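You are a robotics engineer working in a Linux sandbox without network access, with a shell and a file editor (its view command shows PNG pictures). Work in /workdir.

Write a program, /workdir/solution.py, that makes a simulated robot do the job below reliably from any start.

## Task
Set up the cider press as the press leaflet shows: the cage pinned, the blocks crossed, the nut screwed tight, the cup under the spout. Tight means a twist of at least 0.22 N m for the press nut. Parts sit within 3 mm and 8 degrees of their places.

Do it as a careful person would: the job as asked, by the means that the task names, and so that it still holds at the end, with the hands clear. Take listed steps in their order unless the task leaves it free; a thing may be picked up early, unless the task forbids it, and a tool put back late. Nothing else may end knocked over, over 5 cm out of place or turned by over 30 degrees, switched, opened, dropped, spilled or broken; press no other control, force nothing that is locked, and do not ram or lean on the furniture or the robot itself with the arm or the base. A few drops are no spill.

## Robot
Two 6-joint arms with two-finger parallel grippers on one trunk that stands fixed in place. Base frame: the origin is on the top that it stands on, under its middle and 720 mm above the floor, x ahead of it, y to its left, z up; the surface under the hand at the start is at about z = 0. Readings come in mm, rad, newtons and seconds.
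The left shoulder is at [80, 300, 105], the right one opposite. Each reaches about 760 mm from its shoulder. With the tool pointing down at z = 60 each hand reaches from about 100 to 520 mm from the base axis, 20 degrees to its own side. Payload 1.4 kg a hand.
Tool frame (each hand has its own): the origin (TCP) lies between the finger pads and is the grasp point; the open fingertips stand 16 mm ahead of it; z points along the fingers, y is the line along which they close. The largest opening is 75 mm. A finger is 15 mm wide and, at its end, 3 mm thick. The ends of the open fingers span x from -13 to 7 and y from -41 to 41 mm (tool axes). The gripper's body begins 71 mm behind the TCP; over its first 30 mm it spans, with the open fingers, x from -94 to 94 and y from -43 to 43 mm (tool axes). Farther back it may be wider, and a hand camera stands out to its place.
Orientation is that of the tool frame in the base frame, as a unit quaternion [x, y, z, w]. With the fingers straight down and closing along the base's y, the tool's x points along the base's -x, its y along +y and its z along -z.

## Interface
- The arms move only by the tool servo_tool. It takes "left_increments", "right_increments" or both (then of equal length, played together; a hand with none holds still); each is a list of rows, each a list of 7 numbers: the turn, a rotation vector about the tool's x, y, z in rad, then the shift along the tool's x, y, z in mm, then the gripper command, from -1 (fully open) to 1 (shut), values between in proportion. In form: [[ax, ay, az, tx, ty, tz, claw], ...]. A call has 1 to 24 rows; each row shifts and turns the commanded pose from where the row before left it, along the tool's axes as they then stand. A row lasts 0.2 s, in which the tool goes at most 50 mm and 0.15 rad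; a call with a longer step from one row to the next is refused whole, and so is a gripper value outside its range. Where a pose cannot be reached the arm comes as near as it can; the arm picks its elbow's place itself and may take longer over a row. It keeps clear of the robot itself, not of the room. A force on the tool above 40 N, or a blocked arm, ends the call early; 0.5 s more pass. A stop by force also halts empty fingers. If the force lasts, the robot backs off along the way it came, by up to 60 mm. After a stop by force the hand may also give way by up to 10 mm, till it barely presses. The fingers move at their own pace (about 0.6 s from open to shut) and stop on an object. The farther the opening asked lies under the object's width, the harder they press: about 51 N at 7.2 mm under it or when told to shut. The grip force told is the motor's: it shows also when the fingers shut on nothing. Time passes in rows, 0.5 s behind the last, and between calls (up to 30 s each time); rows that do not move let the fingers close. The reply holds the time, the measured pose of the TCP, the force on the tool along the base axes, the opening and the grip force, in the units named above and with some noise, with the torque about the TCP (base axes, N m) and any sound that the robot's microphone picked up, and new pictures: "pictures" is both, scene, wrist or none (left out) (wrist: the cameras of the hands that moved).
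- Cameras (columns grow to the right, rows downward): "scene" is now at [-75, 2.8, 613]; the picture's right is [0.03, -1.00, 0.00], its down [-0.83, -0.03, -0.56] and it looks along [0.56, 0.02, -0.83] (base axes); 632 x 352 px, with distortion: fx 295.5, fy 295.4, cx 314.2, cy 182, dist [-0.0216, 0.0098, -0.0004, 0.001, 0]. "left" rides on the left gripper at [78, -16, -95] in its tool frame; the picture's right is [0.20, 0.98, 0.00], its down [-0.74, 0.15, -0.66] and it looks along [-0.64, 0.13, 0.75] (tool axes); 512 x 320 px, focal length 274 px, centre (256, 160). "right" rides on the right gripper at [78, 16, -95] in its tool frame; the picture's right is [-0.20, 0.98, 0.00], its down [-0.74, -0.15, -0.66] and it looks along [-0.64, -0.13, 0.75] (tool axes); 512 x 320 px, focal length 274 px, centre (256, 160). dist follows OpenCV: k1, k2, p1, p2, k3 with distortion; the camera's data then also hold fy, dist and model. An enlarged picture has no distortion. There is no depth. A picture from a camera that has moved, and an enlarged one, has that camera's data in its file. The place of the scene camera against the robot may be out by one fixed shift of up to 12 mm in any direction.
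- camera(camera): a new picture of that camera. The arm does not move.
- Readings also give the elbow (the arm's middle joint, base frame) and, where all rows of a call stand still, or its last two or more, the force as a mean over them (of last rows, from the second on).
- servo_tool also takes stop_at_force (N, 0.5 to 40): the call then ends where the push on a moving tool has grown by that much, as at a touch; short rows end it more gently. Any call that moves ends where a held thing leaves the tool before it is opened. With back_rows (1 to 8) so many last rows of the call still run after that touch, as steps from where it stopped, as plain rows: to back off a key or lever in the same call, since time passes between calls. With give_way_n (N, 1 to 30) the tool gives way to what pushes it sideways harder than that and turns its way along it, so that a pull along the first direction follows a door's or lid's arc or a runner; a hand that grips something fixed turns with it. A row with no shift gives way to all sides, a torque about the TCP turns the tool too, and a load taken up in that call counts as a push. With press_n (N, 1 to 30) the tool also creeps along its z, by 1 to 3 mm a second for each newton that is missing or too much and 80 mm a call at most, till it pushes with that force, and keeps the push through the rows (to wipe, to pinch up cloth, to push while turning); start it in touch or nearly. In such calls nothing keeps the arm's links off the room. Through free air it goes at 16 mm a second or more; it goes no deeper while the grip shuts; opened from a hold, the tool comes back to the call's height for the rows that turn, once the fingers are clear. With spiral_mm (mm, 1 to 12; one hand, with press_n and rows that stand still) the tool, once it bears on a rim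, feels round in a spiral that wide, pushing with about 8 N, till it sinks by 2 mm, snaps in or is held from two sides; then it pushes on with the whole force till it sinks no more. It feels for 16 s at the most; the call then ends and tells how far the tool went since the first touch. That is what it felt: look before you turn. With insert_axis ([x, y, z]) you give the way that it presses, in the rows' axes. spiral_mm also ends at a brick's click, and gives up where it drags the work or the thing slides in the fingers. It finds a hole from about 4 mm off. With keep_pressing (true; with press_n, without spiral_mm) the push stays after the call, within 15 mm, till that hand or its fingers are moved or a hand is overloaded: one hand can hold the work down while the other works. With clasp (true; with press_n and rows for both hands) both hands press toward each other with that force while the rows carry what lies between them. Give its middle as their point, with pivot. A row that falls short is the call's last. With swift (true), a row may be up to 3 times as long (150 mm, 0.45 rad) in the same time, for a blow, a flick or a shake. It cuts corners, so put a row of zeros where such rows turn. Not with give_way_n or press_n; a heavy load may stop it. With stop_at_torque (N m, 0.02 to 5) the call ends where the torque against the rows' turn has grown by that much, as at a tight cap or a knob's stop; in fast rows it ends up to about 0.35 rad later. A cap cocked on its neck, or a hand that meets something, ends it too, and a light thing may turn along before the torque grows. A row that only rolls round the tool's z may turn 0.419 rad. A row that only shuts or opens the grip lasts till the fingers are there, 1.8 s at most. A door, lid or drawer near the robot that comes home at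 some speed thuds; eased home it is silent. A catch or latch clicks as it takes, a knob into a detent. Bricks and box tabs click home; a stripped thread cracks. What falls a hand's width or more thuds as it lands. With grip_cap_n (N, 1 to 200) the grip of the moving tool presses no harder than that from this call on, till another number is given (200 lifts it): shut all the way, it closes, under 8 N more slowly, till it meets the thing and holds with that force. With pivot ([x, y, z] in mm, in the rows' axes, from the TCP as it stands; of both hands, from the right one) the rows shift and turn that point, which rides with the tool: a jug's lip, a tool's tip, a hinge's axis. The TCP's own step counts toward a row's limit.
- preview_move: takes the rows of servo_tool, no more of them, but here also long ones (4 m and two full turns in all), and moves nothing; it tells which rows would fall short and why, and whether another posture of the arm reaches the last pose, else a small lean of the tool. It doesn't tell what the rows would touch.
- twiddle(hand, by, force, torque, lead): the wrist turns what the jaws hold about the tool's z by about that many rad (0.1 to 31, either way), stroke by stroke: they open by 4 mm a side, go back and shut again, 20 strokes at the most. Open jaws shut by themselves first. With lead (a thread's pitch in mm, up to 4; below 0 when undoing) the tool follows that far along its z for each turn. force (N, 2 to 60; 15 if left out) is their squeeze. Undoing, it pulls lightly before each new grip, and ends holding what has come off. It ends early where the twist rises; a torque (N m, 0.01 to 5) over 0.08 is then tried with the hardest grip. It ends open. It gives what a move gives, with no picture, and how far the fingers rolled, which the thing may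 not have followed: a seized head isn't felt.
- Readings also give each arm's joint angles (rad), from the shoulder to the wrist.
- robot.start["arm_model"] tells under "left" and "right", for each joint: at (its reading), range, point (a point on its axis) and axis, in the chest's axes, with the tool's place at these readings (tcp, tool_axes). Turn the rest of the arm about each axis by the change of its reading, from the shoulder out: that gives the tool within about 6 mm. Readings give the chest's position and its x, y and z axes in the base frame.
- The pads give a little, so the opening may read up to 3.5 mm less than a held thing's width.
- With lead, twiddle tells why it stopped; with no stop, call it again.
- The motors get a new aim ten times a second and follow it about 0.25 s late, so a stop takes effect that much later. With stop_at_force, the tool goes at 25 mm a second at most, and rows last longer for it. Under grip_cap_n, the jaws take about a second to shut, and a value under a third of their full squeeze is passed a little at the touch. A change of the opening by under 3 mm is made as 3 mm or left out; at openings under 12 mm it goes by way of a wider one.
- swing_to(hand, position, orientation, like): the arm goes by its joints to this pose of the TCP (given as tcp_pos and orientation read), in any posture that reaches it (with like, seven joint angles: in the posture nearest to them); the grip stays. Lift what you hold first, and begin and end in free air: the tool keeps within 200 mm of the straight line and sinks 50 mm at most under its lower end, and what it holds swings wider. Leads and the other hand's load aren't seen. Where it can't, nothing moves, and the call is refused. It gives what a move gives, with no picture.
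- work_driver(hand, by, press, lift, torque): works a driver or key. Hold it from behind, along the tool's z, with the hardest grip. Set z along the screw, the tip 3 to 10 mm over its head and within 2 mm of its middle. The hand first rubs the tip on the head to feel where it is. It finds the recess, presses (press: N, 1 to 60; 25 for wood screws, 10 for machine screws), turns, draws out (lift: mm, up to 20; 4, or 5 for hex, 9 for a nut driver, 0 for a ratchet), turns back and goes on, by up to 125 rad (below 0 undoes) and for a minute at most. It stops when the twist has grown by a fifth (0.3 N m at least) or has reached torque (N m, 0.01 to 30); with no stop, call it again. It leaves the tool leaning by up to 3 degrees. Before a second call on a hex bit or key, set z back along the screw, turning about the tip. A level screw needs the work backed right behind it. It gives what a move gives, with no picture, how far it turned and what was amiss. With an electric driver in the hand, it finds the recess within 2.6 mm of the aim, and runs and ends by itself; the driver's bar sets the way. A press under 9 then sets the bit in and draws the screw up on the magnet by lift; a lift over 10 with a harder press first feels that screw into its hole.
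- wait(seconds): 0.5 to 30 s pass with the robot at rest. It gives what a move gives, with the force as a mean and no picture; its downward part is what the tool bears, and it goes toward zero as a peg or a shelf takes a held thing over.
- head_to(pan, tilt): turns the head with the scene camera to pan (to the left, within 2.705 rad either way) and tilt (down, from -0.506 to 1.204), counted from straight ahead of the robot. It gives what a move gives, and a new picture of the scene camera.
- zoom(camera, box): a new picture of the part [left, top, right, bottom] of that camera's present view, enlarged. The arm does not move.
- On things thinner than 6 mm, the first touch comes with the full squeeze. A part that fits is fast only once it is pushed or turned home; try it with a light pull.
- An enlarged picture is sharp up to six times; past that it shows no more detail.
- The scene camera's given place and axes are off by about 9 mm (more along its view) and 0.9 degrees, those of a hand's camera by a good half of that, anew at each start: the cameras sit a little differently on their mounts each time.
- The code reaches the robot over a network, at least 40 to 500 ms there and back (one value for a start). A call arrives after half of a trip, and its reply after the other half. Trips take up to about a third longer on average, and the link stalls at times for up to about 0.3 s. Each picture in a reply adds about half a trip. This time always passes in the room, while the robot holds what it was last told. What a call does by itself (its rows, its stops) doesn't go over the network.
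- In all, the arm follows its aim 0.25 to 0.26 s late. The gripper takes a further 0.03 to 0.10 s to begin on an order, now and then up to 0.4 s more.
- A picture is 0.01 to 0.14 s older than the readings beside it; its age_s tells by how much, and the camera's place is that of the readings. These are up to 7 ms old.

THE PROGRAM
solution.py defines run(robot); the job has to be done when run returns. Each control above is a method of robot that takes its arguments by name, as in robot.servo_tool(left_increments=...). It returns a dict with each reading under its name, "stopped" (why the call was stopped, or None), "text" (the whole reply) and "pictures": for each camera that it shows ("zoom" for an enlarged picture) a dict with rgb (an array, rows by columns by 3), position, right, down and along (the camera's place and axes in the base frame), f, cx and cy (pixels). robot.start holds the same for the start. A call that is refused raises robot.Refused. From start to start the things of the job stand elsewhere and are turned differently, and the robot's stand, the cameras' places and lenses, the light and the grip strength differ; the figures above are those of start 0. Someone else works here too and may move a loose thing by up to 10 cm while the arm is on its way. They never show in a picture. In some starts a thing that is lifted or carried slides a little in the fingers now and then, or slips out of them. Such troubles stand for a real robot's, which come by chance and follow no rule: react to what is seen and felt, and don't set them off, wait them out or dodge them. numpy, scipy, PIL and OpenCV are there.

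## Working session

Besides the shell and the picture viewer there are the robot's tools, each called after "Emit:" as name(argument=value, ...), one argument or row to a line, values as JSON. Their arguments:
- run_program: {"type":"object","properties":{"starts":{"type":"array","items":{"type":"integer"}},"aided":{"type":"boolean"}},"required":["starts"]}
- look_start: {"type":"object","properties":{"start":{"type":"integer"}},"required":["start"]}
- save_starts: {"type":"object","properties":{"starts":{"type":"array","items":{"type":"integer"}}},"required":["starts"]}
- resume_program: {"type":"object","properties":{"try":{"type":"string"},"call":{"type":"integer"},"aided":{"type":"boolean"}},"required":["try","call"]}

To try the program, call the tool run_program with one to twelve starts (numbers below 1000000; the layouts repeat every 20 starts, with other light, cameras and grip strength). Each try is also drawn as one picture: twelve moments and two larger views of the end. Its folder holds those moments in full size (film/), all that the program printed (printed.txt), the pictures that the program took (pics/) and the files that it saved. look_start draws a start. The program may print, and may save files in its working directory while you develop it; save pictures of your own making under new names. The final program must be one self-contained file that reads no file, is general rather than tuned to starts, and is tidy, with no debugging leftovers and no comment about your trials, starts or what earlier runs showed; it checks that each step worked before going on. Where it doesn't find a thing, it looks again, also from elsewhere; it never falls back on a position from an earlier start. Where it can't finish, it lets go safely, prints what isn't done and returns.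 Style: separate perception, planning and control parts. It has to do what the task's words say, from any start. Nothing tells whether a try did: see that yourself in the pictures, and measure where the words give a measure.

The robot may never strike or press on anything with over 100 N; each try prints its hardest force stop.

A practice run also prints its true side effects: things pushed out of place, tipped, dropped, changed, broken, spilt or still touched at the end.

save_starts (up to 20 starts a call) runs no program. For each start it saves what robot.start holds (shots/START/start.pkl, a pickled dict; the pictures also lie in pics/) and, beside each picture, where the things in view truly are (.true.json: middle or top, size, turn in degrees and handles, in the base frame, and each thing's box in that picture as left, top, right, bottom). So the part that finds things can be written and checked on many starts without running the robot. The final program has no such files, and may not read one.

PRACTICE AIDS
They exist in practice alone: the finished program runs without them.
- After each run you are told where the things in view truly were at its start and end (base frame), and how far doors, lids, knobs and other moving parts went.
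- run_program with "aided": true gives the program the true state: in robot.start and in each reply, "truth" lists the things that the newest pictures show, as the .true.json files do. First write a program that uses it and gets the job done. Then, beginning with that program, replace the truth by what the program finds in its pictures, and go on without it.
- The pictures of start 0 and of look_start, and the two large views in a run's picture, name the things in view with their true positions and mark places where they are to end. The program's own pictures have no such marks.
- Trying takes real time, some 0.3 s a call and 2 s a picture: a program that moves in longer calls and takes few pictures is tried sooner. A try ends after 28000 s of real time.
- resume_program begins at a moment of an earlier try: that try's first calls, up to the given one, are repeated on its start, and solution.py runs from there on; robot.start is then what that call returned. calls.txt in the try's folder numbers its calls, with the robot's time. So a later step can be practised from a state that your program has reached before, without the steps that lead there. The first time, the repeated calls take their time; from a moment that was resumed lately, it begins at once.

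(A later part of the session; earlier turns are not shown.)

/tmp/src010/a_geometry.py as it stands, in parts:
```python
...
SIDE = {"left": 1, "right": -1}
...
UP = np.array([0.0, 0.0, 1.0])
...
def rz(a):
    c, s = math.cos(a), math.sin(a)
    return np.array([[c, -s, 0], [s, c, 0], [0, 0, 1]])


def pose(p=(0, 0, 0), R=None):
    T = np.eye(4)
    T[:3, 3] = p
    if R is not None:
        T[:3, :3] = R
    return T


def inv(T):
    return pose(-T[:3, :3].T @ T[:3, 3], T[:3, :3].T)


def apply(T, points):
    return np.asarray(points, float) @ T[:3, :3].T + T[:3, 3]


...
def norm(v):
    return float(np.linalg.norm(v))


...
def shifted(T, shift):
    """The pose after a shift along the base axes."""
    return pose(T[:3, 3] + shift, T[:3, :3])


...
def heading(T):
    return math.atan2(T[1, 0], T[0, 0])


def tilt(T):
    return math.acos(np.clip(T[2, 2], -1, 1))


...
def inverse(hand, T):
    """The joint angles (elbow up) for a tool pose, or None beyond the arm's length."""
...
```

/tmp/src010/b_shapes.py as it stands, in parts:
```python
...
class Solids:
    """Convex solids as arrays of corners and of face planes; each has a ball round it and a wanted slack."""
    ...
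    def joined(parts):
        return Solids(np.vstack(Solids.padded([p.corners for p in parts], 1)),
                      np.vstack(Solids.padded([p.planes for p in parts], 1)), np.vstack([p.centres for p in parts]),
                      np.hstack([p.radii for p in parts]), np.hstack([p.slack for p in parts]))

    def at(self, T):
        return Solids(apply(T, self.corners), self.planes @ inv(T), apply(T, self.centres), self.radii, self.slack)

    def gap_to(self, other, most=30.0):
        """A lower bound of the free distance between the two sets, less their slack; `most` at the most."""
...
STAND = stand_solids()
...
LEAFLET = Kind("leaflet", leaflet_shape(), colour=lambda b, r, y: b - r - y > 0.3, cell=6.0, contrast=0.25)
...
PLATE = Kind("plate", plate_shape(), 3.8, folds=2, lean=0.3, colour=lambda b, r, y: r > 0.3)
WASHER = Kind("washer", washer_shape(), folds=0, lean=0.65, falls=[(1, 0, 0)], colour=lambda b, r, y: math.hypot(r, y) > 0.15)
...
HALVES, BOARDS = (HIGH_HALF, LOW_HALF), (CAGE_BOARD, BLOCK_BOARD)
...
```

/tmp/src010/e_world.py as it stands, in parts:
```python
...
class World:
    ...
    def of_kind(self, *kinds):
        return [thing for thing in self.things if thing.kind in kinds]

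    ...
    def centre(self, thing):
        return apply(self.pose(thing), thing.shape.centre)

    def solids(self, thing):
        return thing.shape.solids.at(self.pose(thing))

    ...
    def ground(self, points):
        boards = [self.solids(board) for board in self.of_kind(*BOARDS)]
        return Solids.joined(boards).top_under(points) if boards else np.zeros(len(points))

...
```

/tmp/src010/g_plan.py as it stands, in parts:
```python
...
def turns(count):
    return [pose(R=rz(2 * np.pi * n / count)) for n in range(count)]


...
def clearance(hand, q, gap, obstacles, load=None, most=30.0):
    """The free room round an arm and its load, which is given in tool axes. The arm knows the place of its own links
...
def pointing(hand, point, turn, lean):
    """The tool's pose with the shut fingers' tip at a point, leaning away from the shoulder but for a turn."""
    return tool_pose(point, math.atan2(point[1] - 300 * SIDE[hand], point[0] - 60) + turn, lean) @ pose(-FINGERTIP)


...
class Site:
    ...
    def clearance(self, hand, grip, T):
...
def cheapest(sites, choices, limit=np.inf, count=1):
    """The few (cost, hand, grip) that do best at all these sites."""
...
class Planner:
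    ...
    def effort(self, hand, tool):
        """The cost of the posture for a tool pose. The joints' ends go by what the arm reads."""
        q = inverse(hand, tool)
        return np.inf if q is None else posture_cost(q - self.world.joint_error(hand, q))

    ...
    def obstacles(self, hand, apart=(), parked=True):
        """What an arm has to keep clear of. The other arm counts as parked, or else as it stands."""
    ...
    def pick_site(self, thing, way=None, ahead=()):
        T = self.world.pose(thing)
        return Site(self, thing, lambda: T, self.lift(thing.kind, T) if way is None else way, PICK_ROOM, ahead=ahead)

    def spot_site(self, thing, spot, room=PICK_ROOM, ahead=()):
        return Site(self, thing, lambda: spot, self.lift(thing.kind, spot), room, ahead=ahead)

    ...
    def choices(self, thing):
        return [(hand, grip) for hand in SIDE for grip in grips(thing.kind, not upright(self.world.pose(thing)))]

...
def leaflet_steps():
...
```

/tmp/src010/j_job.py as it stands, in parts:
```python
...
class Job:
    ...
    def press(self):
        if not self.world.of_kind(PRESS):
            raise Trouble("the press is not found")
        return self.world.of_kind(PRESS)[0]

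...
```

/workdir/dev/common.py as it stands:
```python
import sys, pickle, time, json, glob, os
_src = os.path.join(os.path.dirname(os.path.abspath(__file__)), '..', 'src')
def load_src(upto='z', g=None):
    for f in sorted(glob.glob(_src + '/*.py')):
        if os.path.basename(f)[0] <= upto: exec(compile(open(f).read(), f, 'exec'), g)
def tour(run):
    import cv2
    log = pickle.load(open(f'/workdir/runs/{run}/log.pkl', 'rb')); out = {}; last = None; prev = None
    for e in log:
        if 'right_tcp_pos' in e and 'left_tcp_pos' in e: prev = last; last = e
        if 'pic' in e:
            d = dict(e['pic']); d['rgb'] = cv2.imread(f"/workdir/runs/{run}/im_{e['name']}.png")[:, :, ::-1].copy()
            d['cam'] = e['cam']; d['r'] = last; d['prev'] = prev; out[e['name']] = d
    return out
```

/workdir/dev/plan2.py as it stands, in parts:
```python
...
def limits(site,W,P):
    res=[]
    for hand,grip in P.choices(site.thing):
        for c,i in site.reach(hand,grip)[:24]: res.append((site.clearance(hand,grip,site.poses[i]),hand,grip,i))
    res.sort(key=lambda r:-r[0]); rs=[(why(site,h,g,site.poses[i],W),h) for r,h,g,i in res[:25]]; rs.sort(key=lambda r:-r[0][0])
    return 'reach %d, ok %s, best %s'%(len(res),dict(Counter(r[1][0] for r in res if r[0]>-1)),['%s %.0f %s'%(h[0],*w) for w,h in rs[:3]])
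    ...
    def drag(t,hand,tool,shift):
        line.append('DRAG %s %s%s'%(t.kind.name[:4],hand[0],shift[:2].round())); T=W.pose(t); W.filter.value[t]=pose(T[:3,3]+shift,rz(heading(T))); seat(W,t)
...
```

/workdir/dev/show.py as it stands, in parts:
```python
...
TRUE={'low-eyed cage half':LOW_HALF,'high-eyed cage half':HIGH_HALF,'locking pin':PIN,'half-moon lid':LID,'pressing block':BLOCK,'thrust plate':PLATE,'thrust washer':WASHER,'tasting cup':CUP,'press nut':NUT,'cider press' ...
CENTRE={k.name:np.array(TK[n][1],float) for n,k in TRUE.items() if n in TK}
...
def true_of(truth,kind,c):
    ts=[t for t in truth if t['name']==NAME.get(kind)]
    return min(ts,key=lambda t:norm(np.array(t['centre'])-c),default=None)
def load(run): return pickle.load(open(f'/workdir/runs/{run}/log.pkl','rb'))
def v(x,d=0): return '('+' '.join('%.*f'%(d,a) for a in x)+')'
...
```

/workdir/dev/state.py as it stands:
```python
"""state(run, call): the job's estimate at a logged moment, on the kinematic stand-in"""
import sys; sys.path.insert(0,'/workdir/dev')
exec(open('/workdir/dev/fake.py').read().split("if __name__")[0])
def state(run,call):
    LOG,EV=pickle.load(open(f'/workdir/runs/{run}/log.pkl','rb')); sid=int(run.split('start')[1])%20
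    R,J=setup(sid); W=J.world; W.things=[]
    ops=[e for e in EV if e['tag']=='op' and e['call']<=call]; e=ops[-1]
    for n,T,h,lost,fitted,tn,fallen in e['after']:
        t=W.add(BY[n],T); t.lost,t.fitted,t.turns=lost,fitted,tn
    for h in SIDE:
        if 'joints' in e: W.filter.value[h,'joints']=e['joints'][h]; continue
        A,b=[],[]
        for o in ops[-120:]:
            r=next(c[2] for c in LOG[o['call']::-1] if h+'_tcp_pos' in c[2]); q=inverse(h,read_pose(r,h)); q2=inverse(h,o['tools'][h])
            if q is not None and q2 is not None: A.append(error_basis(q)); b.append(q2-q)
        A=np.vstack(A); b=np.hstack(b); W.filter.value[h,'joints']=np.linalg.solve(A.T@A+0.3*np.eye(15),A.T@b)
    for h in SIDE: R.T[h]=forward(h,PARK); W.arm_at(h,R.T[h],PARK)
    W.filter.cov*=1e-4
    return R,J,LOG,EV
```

```bash
cd /workdir/dev; export OMP_NUM_THREADS=1 OPENBLAS_NUM_THREADS=1; cat > /tmp/a.py <<'E'
import sys; sys.path.insert(0,'/workdir/dev')
exec(open('/workdir/dev/state.py').read())
from collections import Counter
exec('def why'+open('/workdir/dev/plan2.py').read().split('def why')[1].split("if __name__")[0])
for run,call,kind in (('010_start22',498,PLATE),('010_start28',539,WASHER)):
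    R,J,LOG,EV=state(run,call); W,P=J.world,J.planner
    print(run,[(t.kind.name[:5],W.centre(t).round().tolist(),round(np.degrees(heading(W.pose(t))))) for t in W.things if not t.fitted])
    print({h:np.degrees(W.filter.value[h,'joints'][:6]).round(1) for h in SIDE})
    for th in W.of_kind(kind):
        print(limits(P.pick_site(th),W,P)); t=time.process_time(); print(P.drag(th),time.process_time()-t)
    print([t for t in LOG[call-2][2].get('truth',[]) if kind.name in t['name']])
E
python3 /tmp/a.py
```

```text
010_start22 [('leafl', [591.0, -444.0, 133.0], -1), ('plate', [568.0, -174.0, 3.0], 15), ('nut', [460.0, -466.0, 20.0], 93), ('cup', [533.0, 10.0, 16.0], 3), ('washe', [260.0, 372.0, 17.0], 5), ('cage ', [350.0, 265.0, 22.0], -176), ('block', [341.0, -416.0, 8.0], 1)]
{'left': array([ 0.4, -0.4,  0. , -0.6,  0.2,  1.1]), 'right': array([-1.4,  0.3, -0.7,  1.1, -1.2,  2.7])}
reach 51, ok {}, best ['r -9 near:arm-leafl', 'r -9 near:fing-leafl', 'r -11 near:fing-leafl']
None 1.500097013
[{'name': 'thrust plate', 'centre': [569.0, -169.0, 6.0], 'size': [48.0, 90.0, 12.0], 'yaw': -74.0, 'tilt': 0, 'foot_top_z': [0.0, 12.0]}]
010_start28 [('leafl', [579.0, -449.0, 133.0], -3), ('nut', [426.0, -502.0, 22.0], 89), ('cup', [160.0, 108.0, 19.0], 0), ('cage ', [321.0, 261.0, 21.0], -2), ('block', [312.0, -446.0, 8.0], 177), ('washe', [143.0, 294.0, 6.0], 2)]
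{'left': array([ 3.1,  0.2, -0.4, -2.9,  1.6,  0.4]), 'right': array([-2.1,  0.5, -0.2,  3.5,  2.7,  3.6])}
reach 282, ok {}, best ['l -0 near:self01', 'l -4 grip:self01', 'l -5 grip:self01']
None 2.565012822
[{'name': 'thrust washer', 'centre': [129.0, 297.0, 5.0], 'size': [36.0, 36.0, 10.0], 'yaw': -163.0, 'tilt': 0, 'foot_top_z': [0.0, 10.0]}]
```

```bash
cd /workdir/dev; export OMP_NUM_THREADS=1 OPENBLAS_NUM_THREADS=1; cat > /tmp/a.py <<'E'
import sys; sys.path.insert(0,'/workdir/dev')
exec(open('/workdir/dev/state.py').read())
from collections import Counter
exec('def why'+open('/workdir/dev/plan2.py').read().split('def why')[1].split("if __name__")[0])
def dbg(self,thing):
    world, T, shape = self.world, self.world.pose(thing), thing.shape
    hole, floor = apply(T, 2 * shape.centre) - 3 * UP, np.quantile(world.ground(apply(T, shape.skin)), 0.7)
    others = Solids.joined([STAND] + [world.solids(t) for t in world.things if t is not thing and t.kind not in BOARDS])
    for hand in SIDE:
        O=self.obstacles(hand,[thing])
        for lean in (-0.6,-0.45,-0.3,0,0.25,0.4,0.55,0.7,0.85):
            out=[]
            for turn in (-1.2,-0.8,-0.4,0,0.4,0.8,1.2,3.14):
                t=pointing(hand,hole,turn,lean); e=max(self.effort(hand,shifted(t,z*UP)) for z in (0,20))
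                out.append('%4.1f/%3.0f'%(e,min(clearance(hand,inverse(hand,shifted(t,z*UP)),0,O) for z in (0,20))) if e<9 else '   -    ')
            print(hand[0],'%5.2f'%lean,' '.join(out))
    for shift in (length * turn[:3, 0] for length in (60, 110) for turn in turns(12)):
        grounds = [world.ground(apply(T, shape.skin) + share * shift) for share in (0.6, 1)]
        path = [shape.solids.at(shifted(T, share * shift + 2 * UP)).gap_to(others) for share in (0.3, 0.6, 1)]
        if np.max(grounds) > floor + 4 or np.ptp(grounds[1]) > 2 or min(path) < 5: continue
        end = self.spot_site(thing, pose([*(hole + shift)[:2], grounds[1].mean()], rz(heading(T))))
        c=cheapest([end], self.choices(thing)); print(shift[:2].round(),[(round(x[0],1),x[1][0]) for x in c],end='; ')
    print()
for run,call,kind in (('010_start22',498,PLATE),('010_start28',539,WASHER)):
    R,J,LOG,EV=state(run,call); W,P=J.world,J.planner
    print(W.pose(J.press())[:3,3],W.pose(W.of_kind(LEAFLET)[0])[:3,3])
    for th in W.of_kind(kind): print(W.pose(th)[:3,3],tilt(W.pose(th))); dbg(P,th)
E
python3 /tmp/a.py
```

```text
[ 289.98 -155.55    0.05] [ 590.2  -444.38    0.02]
[ 568.01 -174.27   -3.15] 0.009311428573911474
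l -0.60    -        -        -        -        -        -        -        -    
l -0.45    -        -        -        -        -        -        -        -    
l -0.30    -        -        -        -        -        -        -        -    
l  0.00    -        -        -        -        -        -        -        -    
l  0.25    -        -        -        -        -        -        -        -    
l  0.40    -        -        -        -        -        -        -        -    
l  0.55    -        -        -        -        -        -        -        -    
l  0.70    -        -        -        -        -        -        -        -    
l  0.85    -        -        -        -        -        -        -        -    
r -0.60    -        -        -        -        -        -        -        -    
r -0.45    -        -        -        -        -        -        -        -    
r -0.30    -        -        -        -        -        -        -        -    
r  0.00    -        -        -        -        -        -        -        -    
r  0.25    -        -        -        -        -        -        -        -    
r  0.40    -      0.5/-16  0.1/ -1  0.1/ -9  0.1/-19  0.5/-25    -        -    
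r  0.55  2.0/ -7  0.0/ -8  0.0/  2  0.0/ -7  0.0/-21  0.0/-36  2.0/-52    -    
r  0.70  0.5/  5  0.1/  2  0.0/ -1  0.0/-10  0.0/-29  0.1/-34  0.5/-63    -    
r  0.85  0.3/ -2  0.1/ -2  0.0/ -5  0.0/-13  0.0/-31  0.1/-44  0.3/-67    -    
[60.  0.] []; [52. 30.] [(np.float64(0.7), 'r')]; [30. 52.] [(np.float64(0.4), 'r')]; [ 0. 60.] [(np.float64(0.3), 'r')]; [-30.  52.] [(np.float64(0.8), 'r')]; [-52.  30.] [(np.float64(2.1), 'r')]; [-60.   0.] []; [110.   0.] []; [95. 55.] [(np.float64(0.8), 'r')]; [55. 95.] [(np.float64(0.5), 'r')]; [  0. 110.] [(np.float64(0.4), 'r')]; [-55.  95.] [(np.float64(0.3), 'r')]; [-95.  55.] []; [-110.    0.] []; 
[ 283.7  -166.6     0.52] [ 578.22 -449.43    0.01]
[143.13 293.62   1.16] 0.001307709150824758
l -0.60  0.0/-12  0.0/-18  0.0/ -9  0.0/ -3  0.0/ -5  0.0/ -6  0.0/ -3    -    
l -0.45  0.0/-16  0.0/-19  0.0/-21  0.0/-15  0.0/-10  0.0/ -8  0.0/ -2    -    
l -0.30  0.0/-18  0.0/-18  0.0/-34  0.0/-28  0.0/-12  0.0/ -9  0.0/ -5    -    
l  0.00  0.0/-22  0.0/-20  0.0/-35  0.0/-34  0.0/-22  0.0/-13  0.0/-22    -    
l  0.25  0.1/-32  0.0/-37  0.0/-40  0.0/-38  0.0/-38  0.0/-34  0.1/-32    -    
l  0.40  0.3/-30  0.1/-44  0.0/-54  0.0/-50  0.0/-48  0.1/-44  0.2/-30    -    
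l  0.55  2.0/-40  0.6/-47  0.2/-64  0.3/-57  0.2/-64  0.6/-47  2.0/-40    -    
l  0.70    -        -        -        -        -        -        -        -    
l  0.85    -        -        -        -        -        -        -        -    
r -0.60    -        -        -        -        -        -        -        -    
r -0.45    -        -        -        -        -        -        -        -    
r -0.30    -        -        -        -        -        -        -        -    
r  0.00    -        -        -        -        -        -        -        -    
r  0.25    -        -        -        -        -        -        -        -    
r  0.40    -        -        -        -        -        -        -        -    
r  0.55    -        -        -        -        -        -        -        -    
r  0.70    -        -      0.1/-47  0.0/-30  0.2/-29    -        -        -    
r  0.85    -      0.3/-65  0.0/-47  0.0/-30  0.0/-29  0.3/-24    -        -    
[30. 52.] [(np.float64(1.4), 'l')]; [ 0. 60.] [(np.float64(0.3), 'l')]; [ -0. -60.] [(np.float64(0.1), 'l')]; [ 30. -52.] [(np.float64(0.8), 'l')]; [  0. 110.] [(np.float64(0.1), 'l')]; [  -0. -110.] [(np.float64(0.1), 'l')]; 
```

```bash
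cd /workdir/dev; export OMP_NUM_THREADS=1 OPENBLAS_NUM_THREADS=1; cat > jumps.py <<'E'
"""jumps.py RUNS..: things that truly moved by more than 8 mm while not held, and slips"""
import sys; sys.path.insert(0,'/workdir/dev')
exec(open('/workdir/dev/show.py').read().split("if __name__")[0])
for run in sys.argv[1:]:
    LOG,EV=load(run); last={}; out=[]; held=[]; h=None
    marks={e['call']:e for e in EV if e['tag']=='op' and e['op'] in('attach','detach')}
    for i,(n,kw,r) in enumerate(LOG):
        if r.get('text') and any(w in r['text'] for w in('left the tool','thud','crack')): out.append('%d:%s'%(i,[l for l in r['text'].split('\n') if any(w in l for w in('left the tool','thud','crack'))][0][:70]))
        if i in marks and marks[i]['op']=='attach': nm=NAME[marks[i]['after'][marks[i]['args'][0]['thing']][0]]; h=nm
        if h: last.pop(h,None)
        if i in marks and marks[i]['op']=='detach': h=None
        now={}
        for t in r.get('truth',[]) if r.get('pictures') else []: now.setdefault(t['name'],[]).append(np.array(t['centre']))
        for nm,cs in now.items():
            if nm==h or nm not in TRUE: continue
            old=last.setdefault(nm,[])
            for c in cs:
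                d=[norm(c-o) for o in old]
                if d and min(d)<8: old[int(np.argmin(d))]=c
                elif len(old)>=TRUE[nm].count: k=max(range(len(old)),key=lambda k:min(norm(old[k]-x) for x in cs)-1e-3*d[k]); out.append('%d:%s %s>%s'%(i,nm[-6:],v(old[k]),v(c))); old[k]=c
                else: old.append(c)
    print(run,'; '.join(out))
E
python3 jumps.py $(ls ../runs | grep -E '^0(09|10)_start')
```

```text
009_start0 
009_start10 557:stopped in row 6 (right hand): the held thing left the tool; the comma; 605: plate (547 -133 6)>(592 -104 6)
009_start11 
009_start2 394: block (386 -328 21)>(390 -385 21); 396: block (390 -385 21)>(391 -401 21); 430: block (432 -395 43)>(435 -397 33)
009_start4 
009_start8 
010_start22 
010_start23 699:on lid (368 -444 45)>(370 -481 26)
010_start27 514:washer (270 -10 5)>(374 -14 5)
010_start28 509:washer (180 272 14)>(129 297 5)
010_start29 
010_start33 
```

```bash
cd /workdir; grep -E "washer|^--" tmp/layouts.txt | awk '/^--/{s=$2} /washer/{printf "%s:%s%s%s ", s,$3,$4,$5}'; echo; cd dev; python3 show.py 010_start28 500 512 | cut -c1-220;  python3 show.py 010_start27 505 516 | cut -c1-220
```

```text
0:[133.0,113.0,5.0] 1:[161.0,85.0,5.0] 2:[254.0,371.0,15.0] 3:[259.0,-6.0,5.0] 4:[517.0,144.0,5.0] 5:[179.0,271.0,5.0] 6:[495.0,89.0,5.0] 7:[270.0,-10.0,5.0] 8:[180.0,272.0,14.0] 9:[518.0,26.0,5.0] 10:[546.0,29.0,5.0] 11:[176.0,125.0,5.0] 12:[229.0,313.0,15.0] 13:[443.0,126.0,13.0] 14:[224.0,314.0,15.0] 15:[203.0,332.0,15.0] 16:[137.0,121.0,5.0] 17:[441.0,18.0,5.0] 18:[586.0,23.0,5.0] 19:[287.0,393.0,15.0] 
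500 zoom 
501 zoom 
502 zoom 
503 zoom 
504 zoom 
505 zoom 
506 t758 l n20 d322.4 (182.7 149.9 117.6) F(1 0 2) g51.5 
507 camera wash (13.6 -5.9 1.6) t36/34
 507>drag washer left
508 t763 l n10 d133.3 (169.6 268.7 50.8) F(1 2 1) g0.0 
509 camera wash?L (64.6 -30.9 10.5) t36/0
510 zoom wash?L (64.6 -30.9 10.6) t36/0
 510!drag washer is not where it was
 510>recover 
 510>withdraw left
511 t766 l n6 d39.9 (168.2 269.0 87.6) F(-1 0 -2) g0.0 
 511>withdraw right
512 t769 l n13 d366.0 (355.1 309.2 392.2) F(1 -2 1) g0.0 

505 t582 l n1 d2.4 (265.2 -11.6 42.2) F(0 0 -0) g0.0 
506 t582 l n1 d2.2 (265.6 -11.1 42.6) F(0 -1 -1) g0.0 
507 t583 l n1 d2.0 (266.2 -11.8 43.6) F(-0 1 -4) g0.0 
508 t585 l n7 d19.7 (268.7 -14.7 28.6) F(0 -0 0) g0.0 
509 t586 l n2 d5.7 (267.0 -13.8 25.1) F(1 -3 3) g0.0 
510 t587 l n1 d2.0 (267.1 -13.5 25.1) F(1 -1 3) g0.0 
511 t592 l n23 d93.2 (358.6 -15.3 24.8) F(-4 2 4) g0.0 stop_at_f=18.0 
512 t594 l n6 d16.6 (375.6 -15.3 25.0) F(-3 2 2) g0.0 stop_at_f=18.0  
513 t597 l n11 d69.9 (359.9 -5.0 75.2) F(0 -0 -2) g0.0 
514 camera wash (-10.1 -7.6 -0.1)
515 zoom wash (-9.6 -7.7 -0.4) t2/0 
 515>take washer right 3.2
516 t604 l n14 d486.7 (361.7 306.4 413.3) F(2 1 5) g0.0 
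```

```bash
cd /workdir/dev; export OMP_NUM_THREADS=1 OPENBLAS_NUM_THREADS=1; cat > /tmp/a.py <<'E'
import sys; sys.path.insert(0,'/workdir/dev')
exec(open('/workdir/dev/show.py').read().split("if __name__")[0])
for run in sys.argv[2:]:
    LOG,EV=load(run); kind=sys.argv[1]; on=None; out=[]
    for e in EV:
        if e['tag']=='>lower' and kind in e['label']: on=e['call']; out=[]
        if e['tag']=='<let_go' and on: print(run[4:],on,' '.join(out)); on=None
        if on and e['tag']=='op' and e['op']=='observe' and e['args'][0]['picture']=='scene':
            r=LOG[e['call']][2]; i=e['args'][1][-1]['thing']; n,T=e['after'][i][:2]; P=next(a[1] for a in e['after'] if a[0]=='press'); c=apply(T,CENTRE[n])
            tr=true_of(r['truth'],n,c); tp=true_of(r['truth'],'press',c)
            est=apply(inv(P),c); t=np.array(tr['centre'])-np.array(tp['centre'])+[-12,0,104]
            if est[2]<165 and norm(est[:2])<70: out.append('%d[%s%s]'%(e['call']-on,v(est,1),v(t[:2])))
E
python3 /tmp/a.py lid 010_start22 010_start27 010_start28 010_start29 010_start33 | cut -c1-420
```

```text
start22 236 7[(31.5 -1.6 155.3)(31 -2)] 13[(33.2 0.6 156.9)(33 1)] 18[(30.0 -0.7 130.2)(30 -1)] 24[(32.9 -0.0 129.2)(33 0)] 27[(31.2 -0.3 124.9)(31 0)] 31[(31.1 -0.2 124.8)(31 -1)]
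start22 275 9[(-31.2 0.1 159.6)(-31 0)] 14[(-33.8 -0.1 129.4)(-33 0)] 18[(-31.5 0.3 126.0)(-31 0)] 26[(-30.6 0.3 124.3)(-30 0)]
start27 220 7[(32.8 -2.2 157.9)(33 -3)] 10[(32.1 -0.4 157.6)(32 -1)] 13[(32.5 -0.4 128.7)(32 -1)] 16[(32.0 -0.3 124.9)(32 0)] 20[(31.9 -0.3 124.8)(32 -1)]
start27 249 9[(-33.9 -1.8 159.3)(-34 -2)] 12[(-31.3 -1.1 157.7)(-31 -2)] 16[(-32.1 1.3 129.1)(-32 1)] 21[(-32.7 -0.8 125.0)(-32 -1)] 29[(-30.1 -0.2 124.9)(-29 0)]
start28 231 7[(31.9 -0.0 157.4)(32 0)] 10[(31.6 0.8 129.9)(31 1)] 14[(31.5 0.6 124.1)(31 1)] 18[(31.2 0.8 124.3)(31 1)]
start28 257 10[(-32.3 0.5 159.6)(-32 0)] 16[(-31.5 -0.9 130.9)(-31 -1)] 20[(-31.2 -0.4 124.5)(-31 -1)] 24[(-31.2 -0.8 124.4)(-31 -1)]
start29 198 6[(30.3 -0.7 157.9)(30 -1)] 9[(31.7 0.2 157.2)(31 0)] 12[(32.9 0.8 130.4)(33 1)] 18[(31.8 -0.8 125.6)(32 -1)] 23[(32.0 -0.2 124.5)(32 0)]
start29 232 
start29 259 7[(-32.6 -0.2 157.6)(-31 -1)] 10[(-30.8 -0.4 129.3)(-30 -1)] 15[(-31.7 0.5 125.8)(-31 -1)] 23[(-31.1 -0.4 124.8)(-30 0)]
start33 215 9[(33.8 0.6 158.4)(34 0)] 15[(30.9 -0.0 130.9)(31 0)] 19[(32.8 -0.4 125.0)(33 -1)] 27[(31.4 -0.1 124.8)(31 0)]
start33 252 
start33 275 6[(-32.2 0.9 159.9)(-31 1)] 10[(-31.0 -0.6 136.9)(-30 -1)] 20[(-32.8 -0.7 162.2)(-32 -1)] 23[(-32.3 -0.1 157.8)(-31 -1)] 26[(-31.4 1.9 124.6)(-31 0)] 29[(-27.0 1.1 128.7)(-32 -1)] 34[(-37.8 -1.1 135.8)(-37 -2)] 43[(-31.8 0.5 160.5)(-31 0)] 49[(-31.9 0.4 131.2)(-31 0)] 53[(-31.3 -0.5 125.5)(-30 -1)] 58[(-31.0 -0.8 125.1)(-30 -1)]
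```

```bash
cd /workdir; sed -n 1,254p src/c_vision.py
```

```text
# ======================================================================================
# Perception: edges of shapes in pictures
# ======================================================================================

class Picture:
    """A picture without distortion, as smoothed channels of brightness, redness and yellowness."""

    def __init__(self, data, camera):
        self.camera, self.rgb = camera, np.asarray(data["rgb"])
        self.f, self.middle = float(data["f"]), np.array([data["cx"], data["cy"]], float) - 0.5
        self.height, self.width = self.rgb.shape[:2]
        u, _, v = np.linalg.svd(np.array([data["right"], data["down"], data["along"]], float).T)
        self.told = pose(data["position"], u @ v)
        logs = np.log(cv2.GaussianBlur(self.rgb.astype(np.float32), (0, 0), 0.7) + 25)
        self.channels = cv2.transform(logs, np.array([[0.35, 0.45, 0.2], [1.5, -1.5, 0], [0, 1, -1]], np.float32))

    def project(self, eye, points):
        local = (np.asarray(points, float) - eye[:3, 3]) @ eye[:3, :3]
        depth = np.maximum(local[..., 2], 1.0)
        return local[..., :2] / depth[..., None] * self.f + self.middle, depth

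    def rays(self, eye, pixels):
        flat = (np.asarray(pixels, float) - self.middle) / self.f
        return np.concatenate([flat, np.ones(flat.shape[:-1] + (1,))], -1) @ eye[:3, :3].T

    def holds(self, pixels, border=2):
        return ((pixels > border) & (pixels < [self.width - 1 - border, self.height - 1 - border])).all(-1)

    def steps_across(self, pixels, normals, looks, reach):
        """Edge strength (0 to 1) at each whole pixel of offset along the normals, and the exact offsets."""
        across = np.arange(-reach - 3, reach + 4)
        tangents = normals[:, ::-1] * [1, -1]
        strip = 0
        for side in (-1.5, 0, 1.5):
            at = (pixels + side * tangents)[:, None] + across[None, :, None] * normals[:, None]
            strip = strip + cv2.remap(self.channels, at.astype(np.float32), None, cv2.INTER_LINEAR,
                                      borderMode=cv2.BORDER_REPLICATE) / 3
        step = strip[:, 2:] - strip[:, :-2]
        size = np.sqrt((step ** 2).sum(-1))
        wrong = ((looks == DARK)[:, None] & (step[..., 0] < 0)) | ((looks == RED)[:, None] & (step[..., 1] > 0))
        size = np.where(wrong, 0.2 * size, size)
        before, here, after = size[:, 1:-3], size[:, 2:-2], size[:, 3:-1]
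        sharp = np.maximum(here - 0.25 * (size[:, :-4] + size[:, 4:]), 0) ** 2
        strength = np.where((here >= before) & (here > after), sharp / (sharp + 0.045 ** 2), 0) * (0.75 + 0.25 * here / (here + 0.3))
        return strength, across[3:-3] + 0.5 * (before - after) / np.minimum(before - 2 * here + after, -1e-6).clip(max=-1e-6)


def merged_picture(parts):
    """One picture from enlarged parts of the same view; later parts cover earlier ones."""
    f = max(part["f"] for part in parts)
    base, grow = parts[0], f / parts[0]["f"]
    size = np.round(np.array(base["rgb"].shape[1::-1]) * grow).astype(int)
    middle = np.array([base["cx"], base["cy"]]) * grow
    rgb = np.zeros((size[1], size[0], 3), np.uint8)
    for part in parts:
        scale = f / part["f"]
        corner = middle - 0.5 - scale * (np.array([part["cx"], part["cy"]]) - 0.5)
        cv2.warpAffine(np.ascontiguousarray(part["rgb"]), np.column_stack([scale * np.eye(2), corner]), tuple(size),
                       rgb, cv2.INTER_CUBIC, cv2.BORDER_TRANSPARENT)
    return Picture({**base, "rgb": rgb, "f": f, "cx": middle[0], "cy": middle[1]}, "scene")


def shown_edges(shape, eye_at):
    """Which edges face an eye at this place in the shape's frame, and which are outlines."""
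    toward = unit(eye_at - (shape.a + shape.b) / 2)
    facing1, facing2 = (toward * shape.n1).sum(1), (toward * shape.n2).sum(1)
    outline = (facing1 > 0) != (facing2 > 0)
    return np.nonzero(outline | (~shape.smooth & (np.minimum(facing1, facing2) > 0.08)))[0], outline


class Samples:
    """Points along the edges of a shape that a picture should show."""

    def __init__(self, shape, T, picture, eye, blockers=(), most=260):
        eye_local = apply(inv(T), eye[:3, 3])
        shown, outline = shown_edges(shape, eye_local)
        (a, depth_a), (b, depth_b) = (picture.project(eye, apply(T, p[shown])) for p in (shape.a, shape.b))
        ahead = np.minimum(depth_a, depth_b) > 15
        outside = ((np.maximum(a, b) < 0) | (np.minimum(a, b) > [picture.width, picture.height])).any(1)
        lengths = np.linalg.norm(b - a, axis=1) * ahead
        whole, lengths = lengths.sum(), lengths * ~outside
        self.spacing = max(3.0, lengths.sum() / (1.6 * most))
        k, share = spread_over(lengths, self.spacing)
        index = shown[k]
        local = shape.a[index] + share[:, None] * (shape.b - shape.a)[index]
        points = apply(T, local)
        pixels, depth = picture.project(eye, points)
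        outward = (shape.n1 + shape.n2)[index]
        keep = picture.holds(pixels)
        self.framed = keep.sum() * self.spacing / max(whole, 1.0)
        keep[keep] = ~shape.solids.hide(local[keep], eye_local, -0.6)
        self.in_view = keep.sum()
        for solids, margin in blockers:
            keep[keep] = ~solids.hide(points[keep], eye[:3, 3], margin)
        normals = unit((b - a)[k][:, ::-1] * [1, -1])
        beyond = picture.project(eye, apply(T, local + 0.2 * outward))[0] - pixels
        normals *= np.where((beyond * normals).sum(1) < 0, -1, 1)[:, None]
        self.index, self.share, self.local, self.points = index[keep], share[keep], local[keep], points[keep]
        self.pixels, self.depth, self.normals = pixels[keep], depth[keep], normals[keep]
        self.outline = outline[self.index]
        self.look = np.where(self.outline, shape.look[self.index], PLAIN)
        self.weight = shape.weight[self.index] * np.where(self.outline, 1, 0.6)
        self.scale = picture.f / self.depth
        flat = (self.pixels - picture.middle) / picture.f
        pull = np.column_stack([self.normals, -(self.normals * flat).sum(1)]) * self.scale[:, None] @ eye[:3, :3].T
        self.jacobian = np.hstack([pull, np.cross(self.points, pull)])

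    def __len__(self):
        return len(self.index)

    def tint(self, picture):
        """The usual step of each channel from outside the outline to inside it."""
        spots, across = self.pixels[self.outline], (self.scale[:, None] * self.normals)[self.outline]
        if not len(spots):
            return np.zeros(3)
        inside, outside = (cv2.remap(picture.channels, at[None].astype(np.float32), None, cv2.INTER_LINEAR)[0]
                           for at in (spots - 3 * across, spots + 10 * across))
        return np.median(inside - outside, axis=0)


def edge_maps(channels, spread, floor=0.05):
    """Eight maps, one for each direction of the edge normal, of how near such an edge lies."""
    gx, gy = (cv2.Sobel(channels, cv2.CV_32F, *d, scale=0.25) for d in ((1, 0), (0, 1)))
    xx, yy, xy = (gx * gx).sum(-1), (gy * gy).sum(-1), (gx * gy).sum(-1)
    size, angle = np.sqrt(xx + yy), 0.5 * np.arctan2(2 * xy, xx - yy)
    sharp = np.maximum(size - cv2.GaussianBlur(size, (0, 0), 2.5), 0) ** 2
    strength = sharp / (sharp + (floor / 2) ** 2)
    sector = np.round(angle * 16 / np.pi).astype(np.int8) % 16
    kernel = cv2.getStructuringElement(cv2.MORPH_ELLIPSE, (2 * spread + 1,) * 2)
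    maps = []
    for k in range(8):
        share = np.roll(np.array([1, 0.9, 0.35] + [0] * 11 + [0.35, 0.9], np.float32), 2 * k)
        near = cv2.GaussianBlur(cv2.dilate(strength * share[sector], kernel), (0, 0), 0.7 * spread)
        maps.append(near - 0.5 * cv2.blur(near, (10 * spread + 1,) * 2))
    return maps


def sectors(normals):
    return np.round(np.arctan2(normals[:, 1], normals[:, 0]) * 8 / np.pi).astype(int) % 8


def peaks(score, count, apart):
    """The best few maxima of a map as (value, column, row)."""
    score, found = score.copy(), []
    for _ in range(count):
        _, value, _, (x, y) = cv2.minMaxLoc(score)
        found.append((value, x, y))
        cv2.circle(score, (x, y), apart, -9, -1)
    return found


def likely_shifts(picture, samples, shift_cov, slack):
    """Shifts in the picture that lay the samples on edges; `slack` is the misfit left after shifting."""
    shrink = float(np.clip(slack / 1.5, 1, 4))
    reach = int(min(3.2 * math.sqrt(np.linalg.eigvalsh(shift_cov)[1]), 260) / shrink) + 2
    spots = samples.pixels / shrink
    corner = np.floor(spots.min(0)) - reach
    size = (np.ceil(spots.max(0)) - corner).astype(int) + reach + 2
    source = picture.channels if shrink < 1.3 else cv2.GaussianBlur(picture.channels, (0, 0), 0.4 * shrink)
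    patch = cv2.warpAffine(source, np.array([[shrink, 0, corner[0] * shrink], [0, shrink, corner[1] * shrink]]),
                           tuple(size), flags=cv2.WARP_INVERSE_MAP | cv2.INTER_LINEAR, borderMode=cv2.BORDER_REPLICATE)
    maps, span = edge_maps(patch, 1 if slack < 1.5 else 2), 2 * reach + 1
    score = np.zeros((span, span), np.float32)
    for (x, y), k, weight in zip(np.round(spots - corner).astype(int) - reach, sectors(samples.normals), samples.weight):
        score += weight * maps[k][y:y + span, x:x + span]
    shifts = np.stack(np.meshgrid(*[np.arange(-reach, reach + 1) * shrink] * 2), -1)
    far = ((shifts @ np.linalg.inv(shift_cov)) * shifts).sum(-1)
    best = peaks((score / samples.weight.sum() - 0.004 * far).astype(np.float32), 3, 4)
    return [shifts[y, x] for value, x, y in best if value >= best[0][0] - 0.08]


class Fit:
    """Where a picture shows a shape. Twists are the shape's, against the eye, in the shape's own axes."""

    SCATTER = np.vstack([np.zeros(6), np.random.default_rng(0).normal(size=(39, 6))])

    def __init__(self, shape, T, picture, eye, cov, blockers=(), shifts=True):
        self.shape, self.prior, self.picture, self.eye, self.blockers = shape, T, picture, eye, blockers
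        self.cov, self.stiffness = cov, np.linalg.inv(cov + 1e-10 * np.eye(6))
        self.pose, self.twist, self.match, self.seen, self.score = T, np.zeros(6), 0.0, 0.0, -1.0
        self.samples = samples = Samples(shape, T, picture, eye, blockers)
        if len(samples) < 10:
            return
        starts = self.starts(samples) if shifts else [(np.zeros(6), cov)]
        tries = [self.refine(start, spread, 40) for start, spread in starts]
        tries = [t for t in tries if t]
        result = max(tries, key=lambda t: t["score"]) if tries else None
        for reach in (5, 3):
            result = result and self.refine(result["twist"], result["cov"] * 30, 8 if reach > 3 else 1, reach)
        if result:
            self.__dict__.update(result)

    def starts(self, samples):
        J = samples.jacobian @ adjoint(self.prior)
        if np.sqrt(((J @ self.cov) * J).sum(1)).mean() < 3.5:
            return [(np.zeros(6), self.cov)]
        middle, step = samples.local.mean(0), np.diag([0.1] * 3 + [0.001] * 3)
        here = self.picture.project(self.eye, apply(self.prior, middle))[0]
        A = np.array([(self.picture.project(self.eye, apply(moved(self.prior, d), middle))[0] - here) / d.sum()
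                      for d in step]).T
        shift_cov = A @ self.cov @ A.T + 4 * np.eye(2)
        gain = self.cov @ A.T @ np.linalg.inv(shift_cov)
        left = self.cov - gain @ A @ self.cov
        slack = math.sqrt(max(((J @ left) * J).sum(1).mean() - 3.5, 0.5))
        return [(gain @ shift, left) for shift in likely_shifts(self.picture, samples, shift_cov, slack)]

    def refine(self, start, spread, count, reach=None):
        """Draws `count` scattered guesses onto the nearest edges and keeps the best."""
        T = moved(self.prior, start)
        samples = Samples(self.shape, T, self.picture, self.eye, self.blockers)
        if len(samples) < 10:
            return None
        J = samples.jacobian @ adjoint(T)
        values, vectors = np.linalg.eigh(spread)
        guesses = self.SCATTER[:count] @ (vectors * np.sqrt(values.clip(0))).T
        sigma = np.sqrt(((J @ spread) * J).sum(1).mean())
        reach = reach or int(np.clip(3 * sigma + 2, 4, 36))
        strength, offset = self.picture.steps_across(samples.pixels, samples.normals, samples.look, reach)
        order = np.argsort(-strength, axis=1)[:, :2 + reach // 5]
        strength, offset = (np.take_along_axis(v, order, 1).astype(np.float32) for v in (strength, offset))
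        noise = np.hypot(0.45, 0.22 * samples.scale)
        trust = samples.weight * np.minimum(samples.spacing / samples.scale / 6, 1) / noise ** 2
        outer = (J[:, :, None] * J[:, None]).reshape(-1, 36)
        for widening in np.geomspace(max(reach / 6, 0.8), 0.3, 7 if count > 1 else 4):
            width = np.hypot(widening, 1.5 * noise).astype(np.float32)
            miss = (offset - (guesses @ J.T).astype(np.float32)[..., None]) / width[:, None]
            pull = strength ** 2 * np.exp(-0.5 * miss ** 2)
            total = pull.sum(-1)
            weight = trust * total / (total + 0.3)
            information = (weight @ outer).reshape(-1, 6, 6)
            drive = (weight * (pull * offset).sum(-1) / (total + 1e-9)) @ J
            guesses = np.linalg.solve(information + self.stiffness, (drive - self.stiffness @ start)[..., None])[..., 0]
        miss = (offset - (guesses @ J.T)[..., None]) / (2 * noise[:, None])
        hit = (strength * np.exp(-0.5 * miss ** 2)).max(-1)
        match = hit @ samples.weight / samples.weight.sum()
        far = (((start + guesses) @ self.stiffness) * (start + guesses)).sum(1)
        score = match - 0.003 * far
        k = score.argmax()
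        found = moved(T, guesses[k])
        return {"pose": found, "twist": twist_between(self.prior, found), "match": match[k], "score": score[k],
                "far": far[k], "information": information[k], "drive": drive[k] + information[k] @ start,
                "cov": np.linalg.inv(information[k] + self.stiffness), "samples": samples, "hit": hit[k],
                "seen": len(samples) / max(samples.in_view, 1)}


def mark_shows(kind, T, picture, eye, blockers):
    """How strongly the edges that tell a kind from its look-alikes show at this pose."""
    samples = Samples(kind.mark, T, picture, eye, [(kind.shape.solids.at(T), -0.8), *blockers], most=80)
    if len(samples) < 6:
        return 0.35
    strength = picture.steps_across(samples.pixels, samples.normals, samples.look, 1 + int(samples.scale.mean()))[0]
    return strength.max(1) @ samples.weight / samples.weight.sum()
```

```bash
cd /workdir/dev; export OMP_NUM_THREADS=1 OPENBLAS_NUM_THREADS=1; for r in 27 29 33; do python3 show.py 010_start$r | grep -A30 "do press nut" | cut -c1-700; done; python3 show.py 010_start23 | cut -c1-330
```

```text
557>do press nut 557>take nut right 0.2 567>lower  592>review 
594>do press nut 594>screw press nut nut 594>stir nut 607>stir nut 617>stroke nut 629>stroke nut 644>stroke nut 658>stroke nut 672>stroke nut 693>stroke nut
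719>do cup 719>take cup right 1.6 728!take fingers did not get to cup 728>recover 
738>do cup 738>take cup right 1.6 749>lower  772>review  775>leave 
587>do press nut 587>take nut right 0.8 598>lower  624>review 
626>do press nut 626>screw press nut nut 626>stir nut 637>stir nut 641!stir fingertip did not get between nut's wings 641>recover  650>review 
651>do press nut 651>screw press nut nut 651>stir nut 655!stir fingertip did not get between nut's wings 655>recover  664>review 
665>do press nut 665>screw press nut nut 665>stir nut 669!stir fingertip did not get between nut's wings 669>recover  678>review 
679>do press nut 679>screw press nut nut 679>stir nut 684!stir fingertip did not get between nut's wings 684>recover  693>review 
694>do press nut 694>screw press nut nut 694>stir nut 707>stroke nut 721>stroke nut 735>stroke nut 748>stroke nut
772>do cup 772>take cup right 1.7 782>lower  806>review  809>leave 
666>do press nut 666>take nut right 0.3 675>lower  697>review 
699>do press nut 699>screw press nut nut 699>stir nut 712>stir nut 723>stroke nut 737>stroke nut 751>stroke nut 766>stroke nut 781>stroke nut 802>stroke nut
828>do cup 828>take cup left 1.7 841>lower  873!lower cup does not go into its place 873>recover  874>set_down cup 874>lower 
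899>do cup 899>take cup left 3.1 via 911>lower  931>take cup right 1.4 943>lower  968>review  971>leave 
 0>begin  21>make_room  21>take plate right 3.4 via 29>lower 
50>do low-eyed cage half 50>take low-eyed half left 1.8 62>lower 
101>do high-eyed cage half 101>take high-eyed half left 2.5 via 113>lower  127>take high-eyed half right 0.6 139>lower 
173>do far locking pin 173>take pin right 0.2 182>lower 
202>do locking pin by spout 202>take pin right 0.3 213>lower 
235>do far lid 235>take lid right 2.9 244>lower 
265>do near lid 265>take lid right 2.2 via 273>lower  287>take lid right 0.5 295>lower 
318>do left lower block 318>take block right 2.2 327>lower 
367>do right lower block 367>take block right 3.7 via 376>lower  392>take block right 1.6 400>lower 
429>do right lower block 429>adjust right lower block block 429>take block right 2.7 437>lower 
452>do far upper block 452>take block right 1.8 464>lower 
487>do near upper block 487>take block right 3.3 via 497>lower  513>take block left 1.2 523>lower 
547>do near lid 547>take block left 1.1 557>set_down block 557>lower  576>take block left 1.4 587>set_down block 587>lower  600>take block right 2.8 611>set_down block 611>lower  627>take block right 2.0 635>set_down block 635>lower  655>adjust near lid lid 655>take lid right 0.3 663>lower  686!lower lid does not go into its pla
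708>do near lid 708>take lid right 0.6 716>lower  768!lower lid does not go into its place 768>recover  769>set_down lid 769>lower 
799>do near lid 799>take lid right 0.7 808>lower 
867>do left lower block 867>take block right 1.5 881>lower 
902>do right lower block 902>take block right 2.9 913>lower 
947>do far upper block 947>take block left 1.7
```

```bash
cd /workdir/dev; export OMP_NUM_THREADS=1 OPENBLAS_NUM_THREADS=1; python3 /tmp/a.py lid 010_start23 | cut -c1-900; python3 /tmp/a.py block 010_start23 | cut -c1-500 | head -4; python3 show.py 010_start23 340 367 | cut -c1-150
```

```text
start23 244 10[(31.7 0.5 158.3)(31 0)] 13[(32.0 1.0 130.7)(32 1)] 17[(31.0 0.0 124.8)(31 0)] 21[(30.9 0.1 125.0)(31 0)]
start23 273 
start23 295 7[(-34.1 0.4 159.2)(-33 0)] 11[(-32.2 0.1 156.2)(-31 -1)] 14[(-32.1 -0.2 133.2)(-31 -1)] 19[(-31.5 -0.2 125.5)(-31 -1)] 23[(-31.4 -0.4 125.0)(-31 -1)]
start23 327 10[(-0.5 34.0 155.8)(-1 34)] 16[(0.1 31.2 158.6)(0 31)] 23[(-0.1 32.2 135.0)(0 31)] 26[(1.5 33.6 132.1)(1 33)] 32[(1.4 33.2 132.0)(1 33)] 40[(0.1 32.5 131.6)(0 31)]
start23 376 
start23 400 8[(0.6 -30.5 159.1)(-1 -29)] 15[(-0.2 -31.4 135.3)(-2 -30)] 21[(0.9 -31.7 131.7)(-1 -29)] 29[(0.8 -29.2 131.2)(-1 -29)]
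start23 437 2[(0.8 -29.8 132.1)(-1 -31)] 5[(0.6 -31.3 134.5)(-1 -32)] 8[(-0.1 -31.6 133.8)(-2 -32)] 15[(0.0 -31.3 131.8)(0 -32)]
340 t497 r n1 d1.7 (265.3 -123.8 167.7) F(1 -0 -1) g21.1 
341 t498 r n1 d1.6 (263.9 -124.9 168.1) F(1 2 0) g21.1 
342 camera pres (5.4 -5.2 0.7) bloc* (6.3 -5.1 0.7) t0/1
343 zoom pres (5.4 -5.2 0.7) bloc* (6.3 -5.1 0.7) t0/1
344 t500 r n1 d1.4 (263.1 -125.7 166.6) F(3 2 2) g21.1 
345 t501 r n1 d1.6 (263.4 -125.5 166.6) F(0 1 -1) g21.1 
346 t502 r n1 d1.3 (263.5 -124.8 165.9) F(0 -2 -2) g21.1 
347 t503 r n2 d1.2 (264.1 -124.2 167.0) F(0 2 1) g21.1 
348 t506 r n8 d22.9 (263.7 -124.1 144.5) F(0 -0 -0) g21.1 stop_at_f=18.0 
349 camera pres (5.4 -5.2 0.7) bloc* (6.0 -4.1 1.1) t0/1
350 zoom pres (5.4 -5.2 0.7) bloc*? (6.0 -4.1 1.1) t0/1
351 t508 r n2 d4.4 (264.7 -123.0 141.4) F(2 4 3) g21.1 stop_at_f=18.0 
352 camera pres (5.4 -5.2 0.7) bloc* (6.6 -4.7 1.2)
353 zoom pres (5.4 -5.2 0.7) bloc*? (6.5 -4.7 1.2)
354 t510 r n2 d2.5 (265.1 -123.5 141.4) F(-0 -0 0) g21.1 
355 t512 r n2 d2.2 (264.2 -122.9 141.4) F(-1 0 1) g21.1 
356 t513 r n2 d2.2 (264.7 -123.5 141.4) F(0 -0 0) g21.1 
357 t514 r n2 d1.9 (264.9 -124.2 141.3) F(1 1 2) g21.1 
358 camera pres (5.4 -5.2 0.7) bloc* (6.5 -5.2 1.1)
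359 zoom pres (5.4 -5.2 0.7) bloc*? (6.5 -5.2 1.1)
360 t516 r n2 d2.1 (264.5 -123.8 141.3) F(0 1 1) g21.1 
361 t518 r n2 d2.2 (264.8 -124.5 141.3) F(0 0 2) g21.1 
362 t518 r n1 d1.9 (264.4 -124.2 141.2) F(0 0 2) g21.1 
363 t520 r n1 d1.8 (264.3 -123.6 141.1) F(1 2 6) g21.1 
 363>let_go block
364 t521 r n1 d0.0 (260.5 -129.4 137.0) F(-0 0 3) g33.1 
365 t524 r n11 d64.2 (233.5 -127.4 188.0) F(0 -5 -5) g33.1 
366 camera pres (5.4 -5.2 0.7) bloc (6.5 -3.7 0.6)
367 zoom pres (5.4 -5.2 0.7) bloc (6.1 -3.9 0.7) 
 367>do right lower block
 367>take block right 3.7 via
Traceback (most recent call last):
  File "/tmp/a.py", line 11, in <module>
    est=apply(inv(P),c); t=np.array(tr['centre'])-np.array(tp['centre'])+[-12,0,104]
                                                           ~~^^^^^^^^^^
TypeError: 'NoneType' object is not subscriptable
```

```bash
cd /workdir/dev; export OMP_NUM_THREADS=1 OPENBLAS_NUM_THREADS=1; cat > /tmp/b.py <<'E'
import sys; sys.path.insert(0,'/workdir/dev')
exec(open('/workdir/dev/show.py').read().split("if __name__")[0])
steps=leaflet_steps()
for run in sys.argv[1:]:
    LOG,EV=load(run); e=[e for e in EV if e['tag']=='op'][-1]; r=next(c[2] for c in LOG[::-1] if len(c[2].get('truth',[]))>12)
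    P=next(a[1] for a in e['after'] if a[0]=='press'); out=[]
    for s in steps:
        g=P@s.place; c=[a for a in e['after'] if a[0]==s.kind.name]; a=min(c,key=lambda a:norm(apply(a[1],s.kind.shape.centre)-apply(g,s.kind.shape.centre)))
        if norm(a[1][:3,3]-g[:3,3])>20: continue
        tr=true_of(r['truth'],s.kind.name,apply(a[1],CENTRE[s.kind.name]))
        out.append('%s %.1f/%.1f/%s'%(s.kind.name[:3],s.place[2,3],(inv(P)@a[1])[2,3],v(tr['foot_top_z']) if tr else ''))
    print(run[4:],' '.join(out))
E
python3 /tmp/b.py 010_start27 010_start29 010_start33 010_start22 010_start28
```

```text
start27 low 50.5/50.1/(50 135) hig 50.5/50.2/(50 135) pin 83.7/84.0/(85 155) pin 83.7/84.6/(85 155) lid 108.2/108.3/(108 139) lid 108.2/109.1/(108 139) blo 119.3/119.8/(120 142) blo 119.3/119.6/(120 142) blo 141.3/140.8/(142 164) blo 141.3/142.1/(142 164) pla 163.3/164.7/(163 176) was 175.3/176.8/(176 186) nut 196.7/186.5/(186 212) cup 0.0/-0.1/(0 38)
start29 low 50.5/50.1/(50 135) hig 50.5/50.0/(50 135) pin 83.7/83.8/(85 155) pin 83.7/84.7/(85 155) lid 108.2/109.1/(108 139) lid 108.2/109.6/(108 139) blo 119.3/120.4/(120 142) blo 119.3/120.1/(120 142) blo 141.3/141.2/(142 164) blo 141.3/141.6/(142 164) pla 163.3/164.4/(164 176) was 175.3/176.6/(176 186) nut 196.7/186.6/(186 212) cup 0.0/0.0/(0 38)
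start33 low 50.5/50.1/(50 135) hig 50.5/50.4/(50 135) pin 83.7/83.7/(84 155) pin 83.7/84.6/(84 155) lid 108.2/108.8/(108 139) lid 108.2/110.7/(108 139) blo 119.3/120.0/(120 142) blo 119.3/121.2/(120 142) blo 141.3/141.3/(142 164) blo 141.3/142.1/(142 164) pla 163.3/165.0/(163 176) was 175.3/176.6/(176 186) nut 196.7/186.7/(186 212) cup 0.0/-0.4/(0 38)
start22 low 50.5/50.2/(50 135) hig 50.5/49.9/(50 135) pin 83.7/83.7/(84 155) pin 83.7/85.0/(85 155) lid 108.2/109.4/(108 139) lid 108.2/110.8/(108 139) blo 119.3/120.1/(120 142) blo 119.3/120.1/(120 142) blo 141.3/141.1/(142 164) blo 141.3/141.1/(142 164)
start28 low 50.5/49.5/(50 135) hig 50.5/48.7/(50 135) pin 83.7/82.9/(84 155) pin 83.7/85.0/(84 155) lid 108.2/109.5/(108 139) lid 108.2/109.8/(108 139) blo 119.3/119.8/(120 142) blo 119.3/119.8/(120 142) blo 141.3/141.3/(142 164) blo 141.3/141.9/(142 164) pla 163.3/165.8/(164 176)
```

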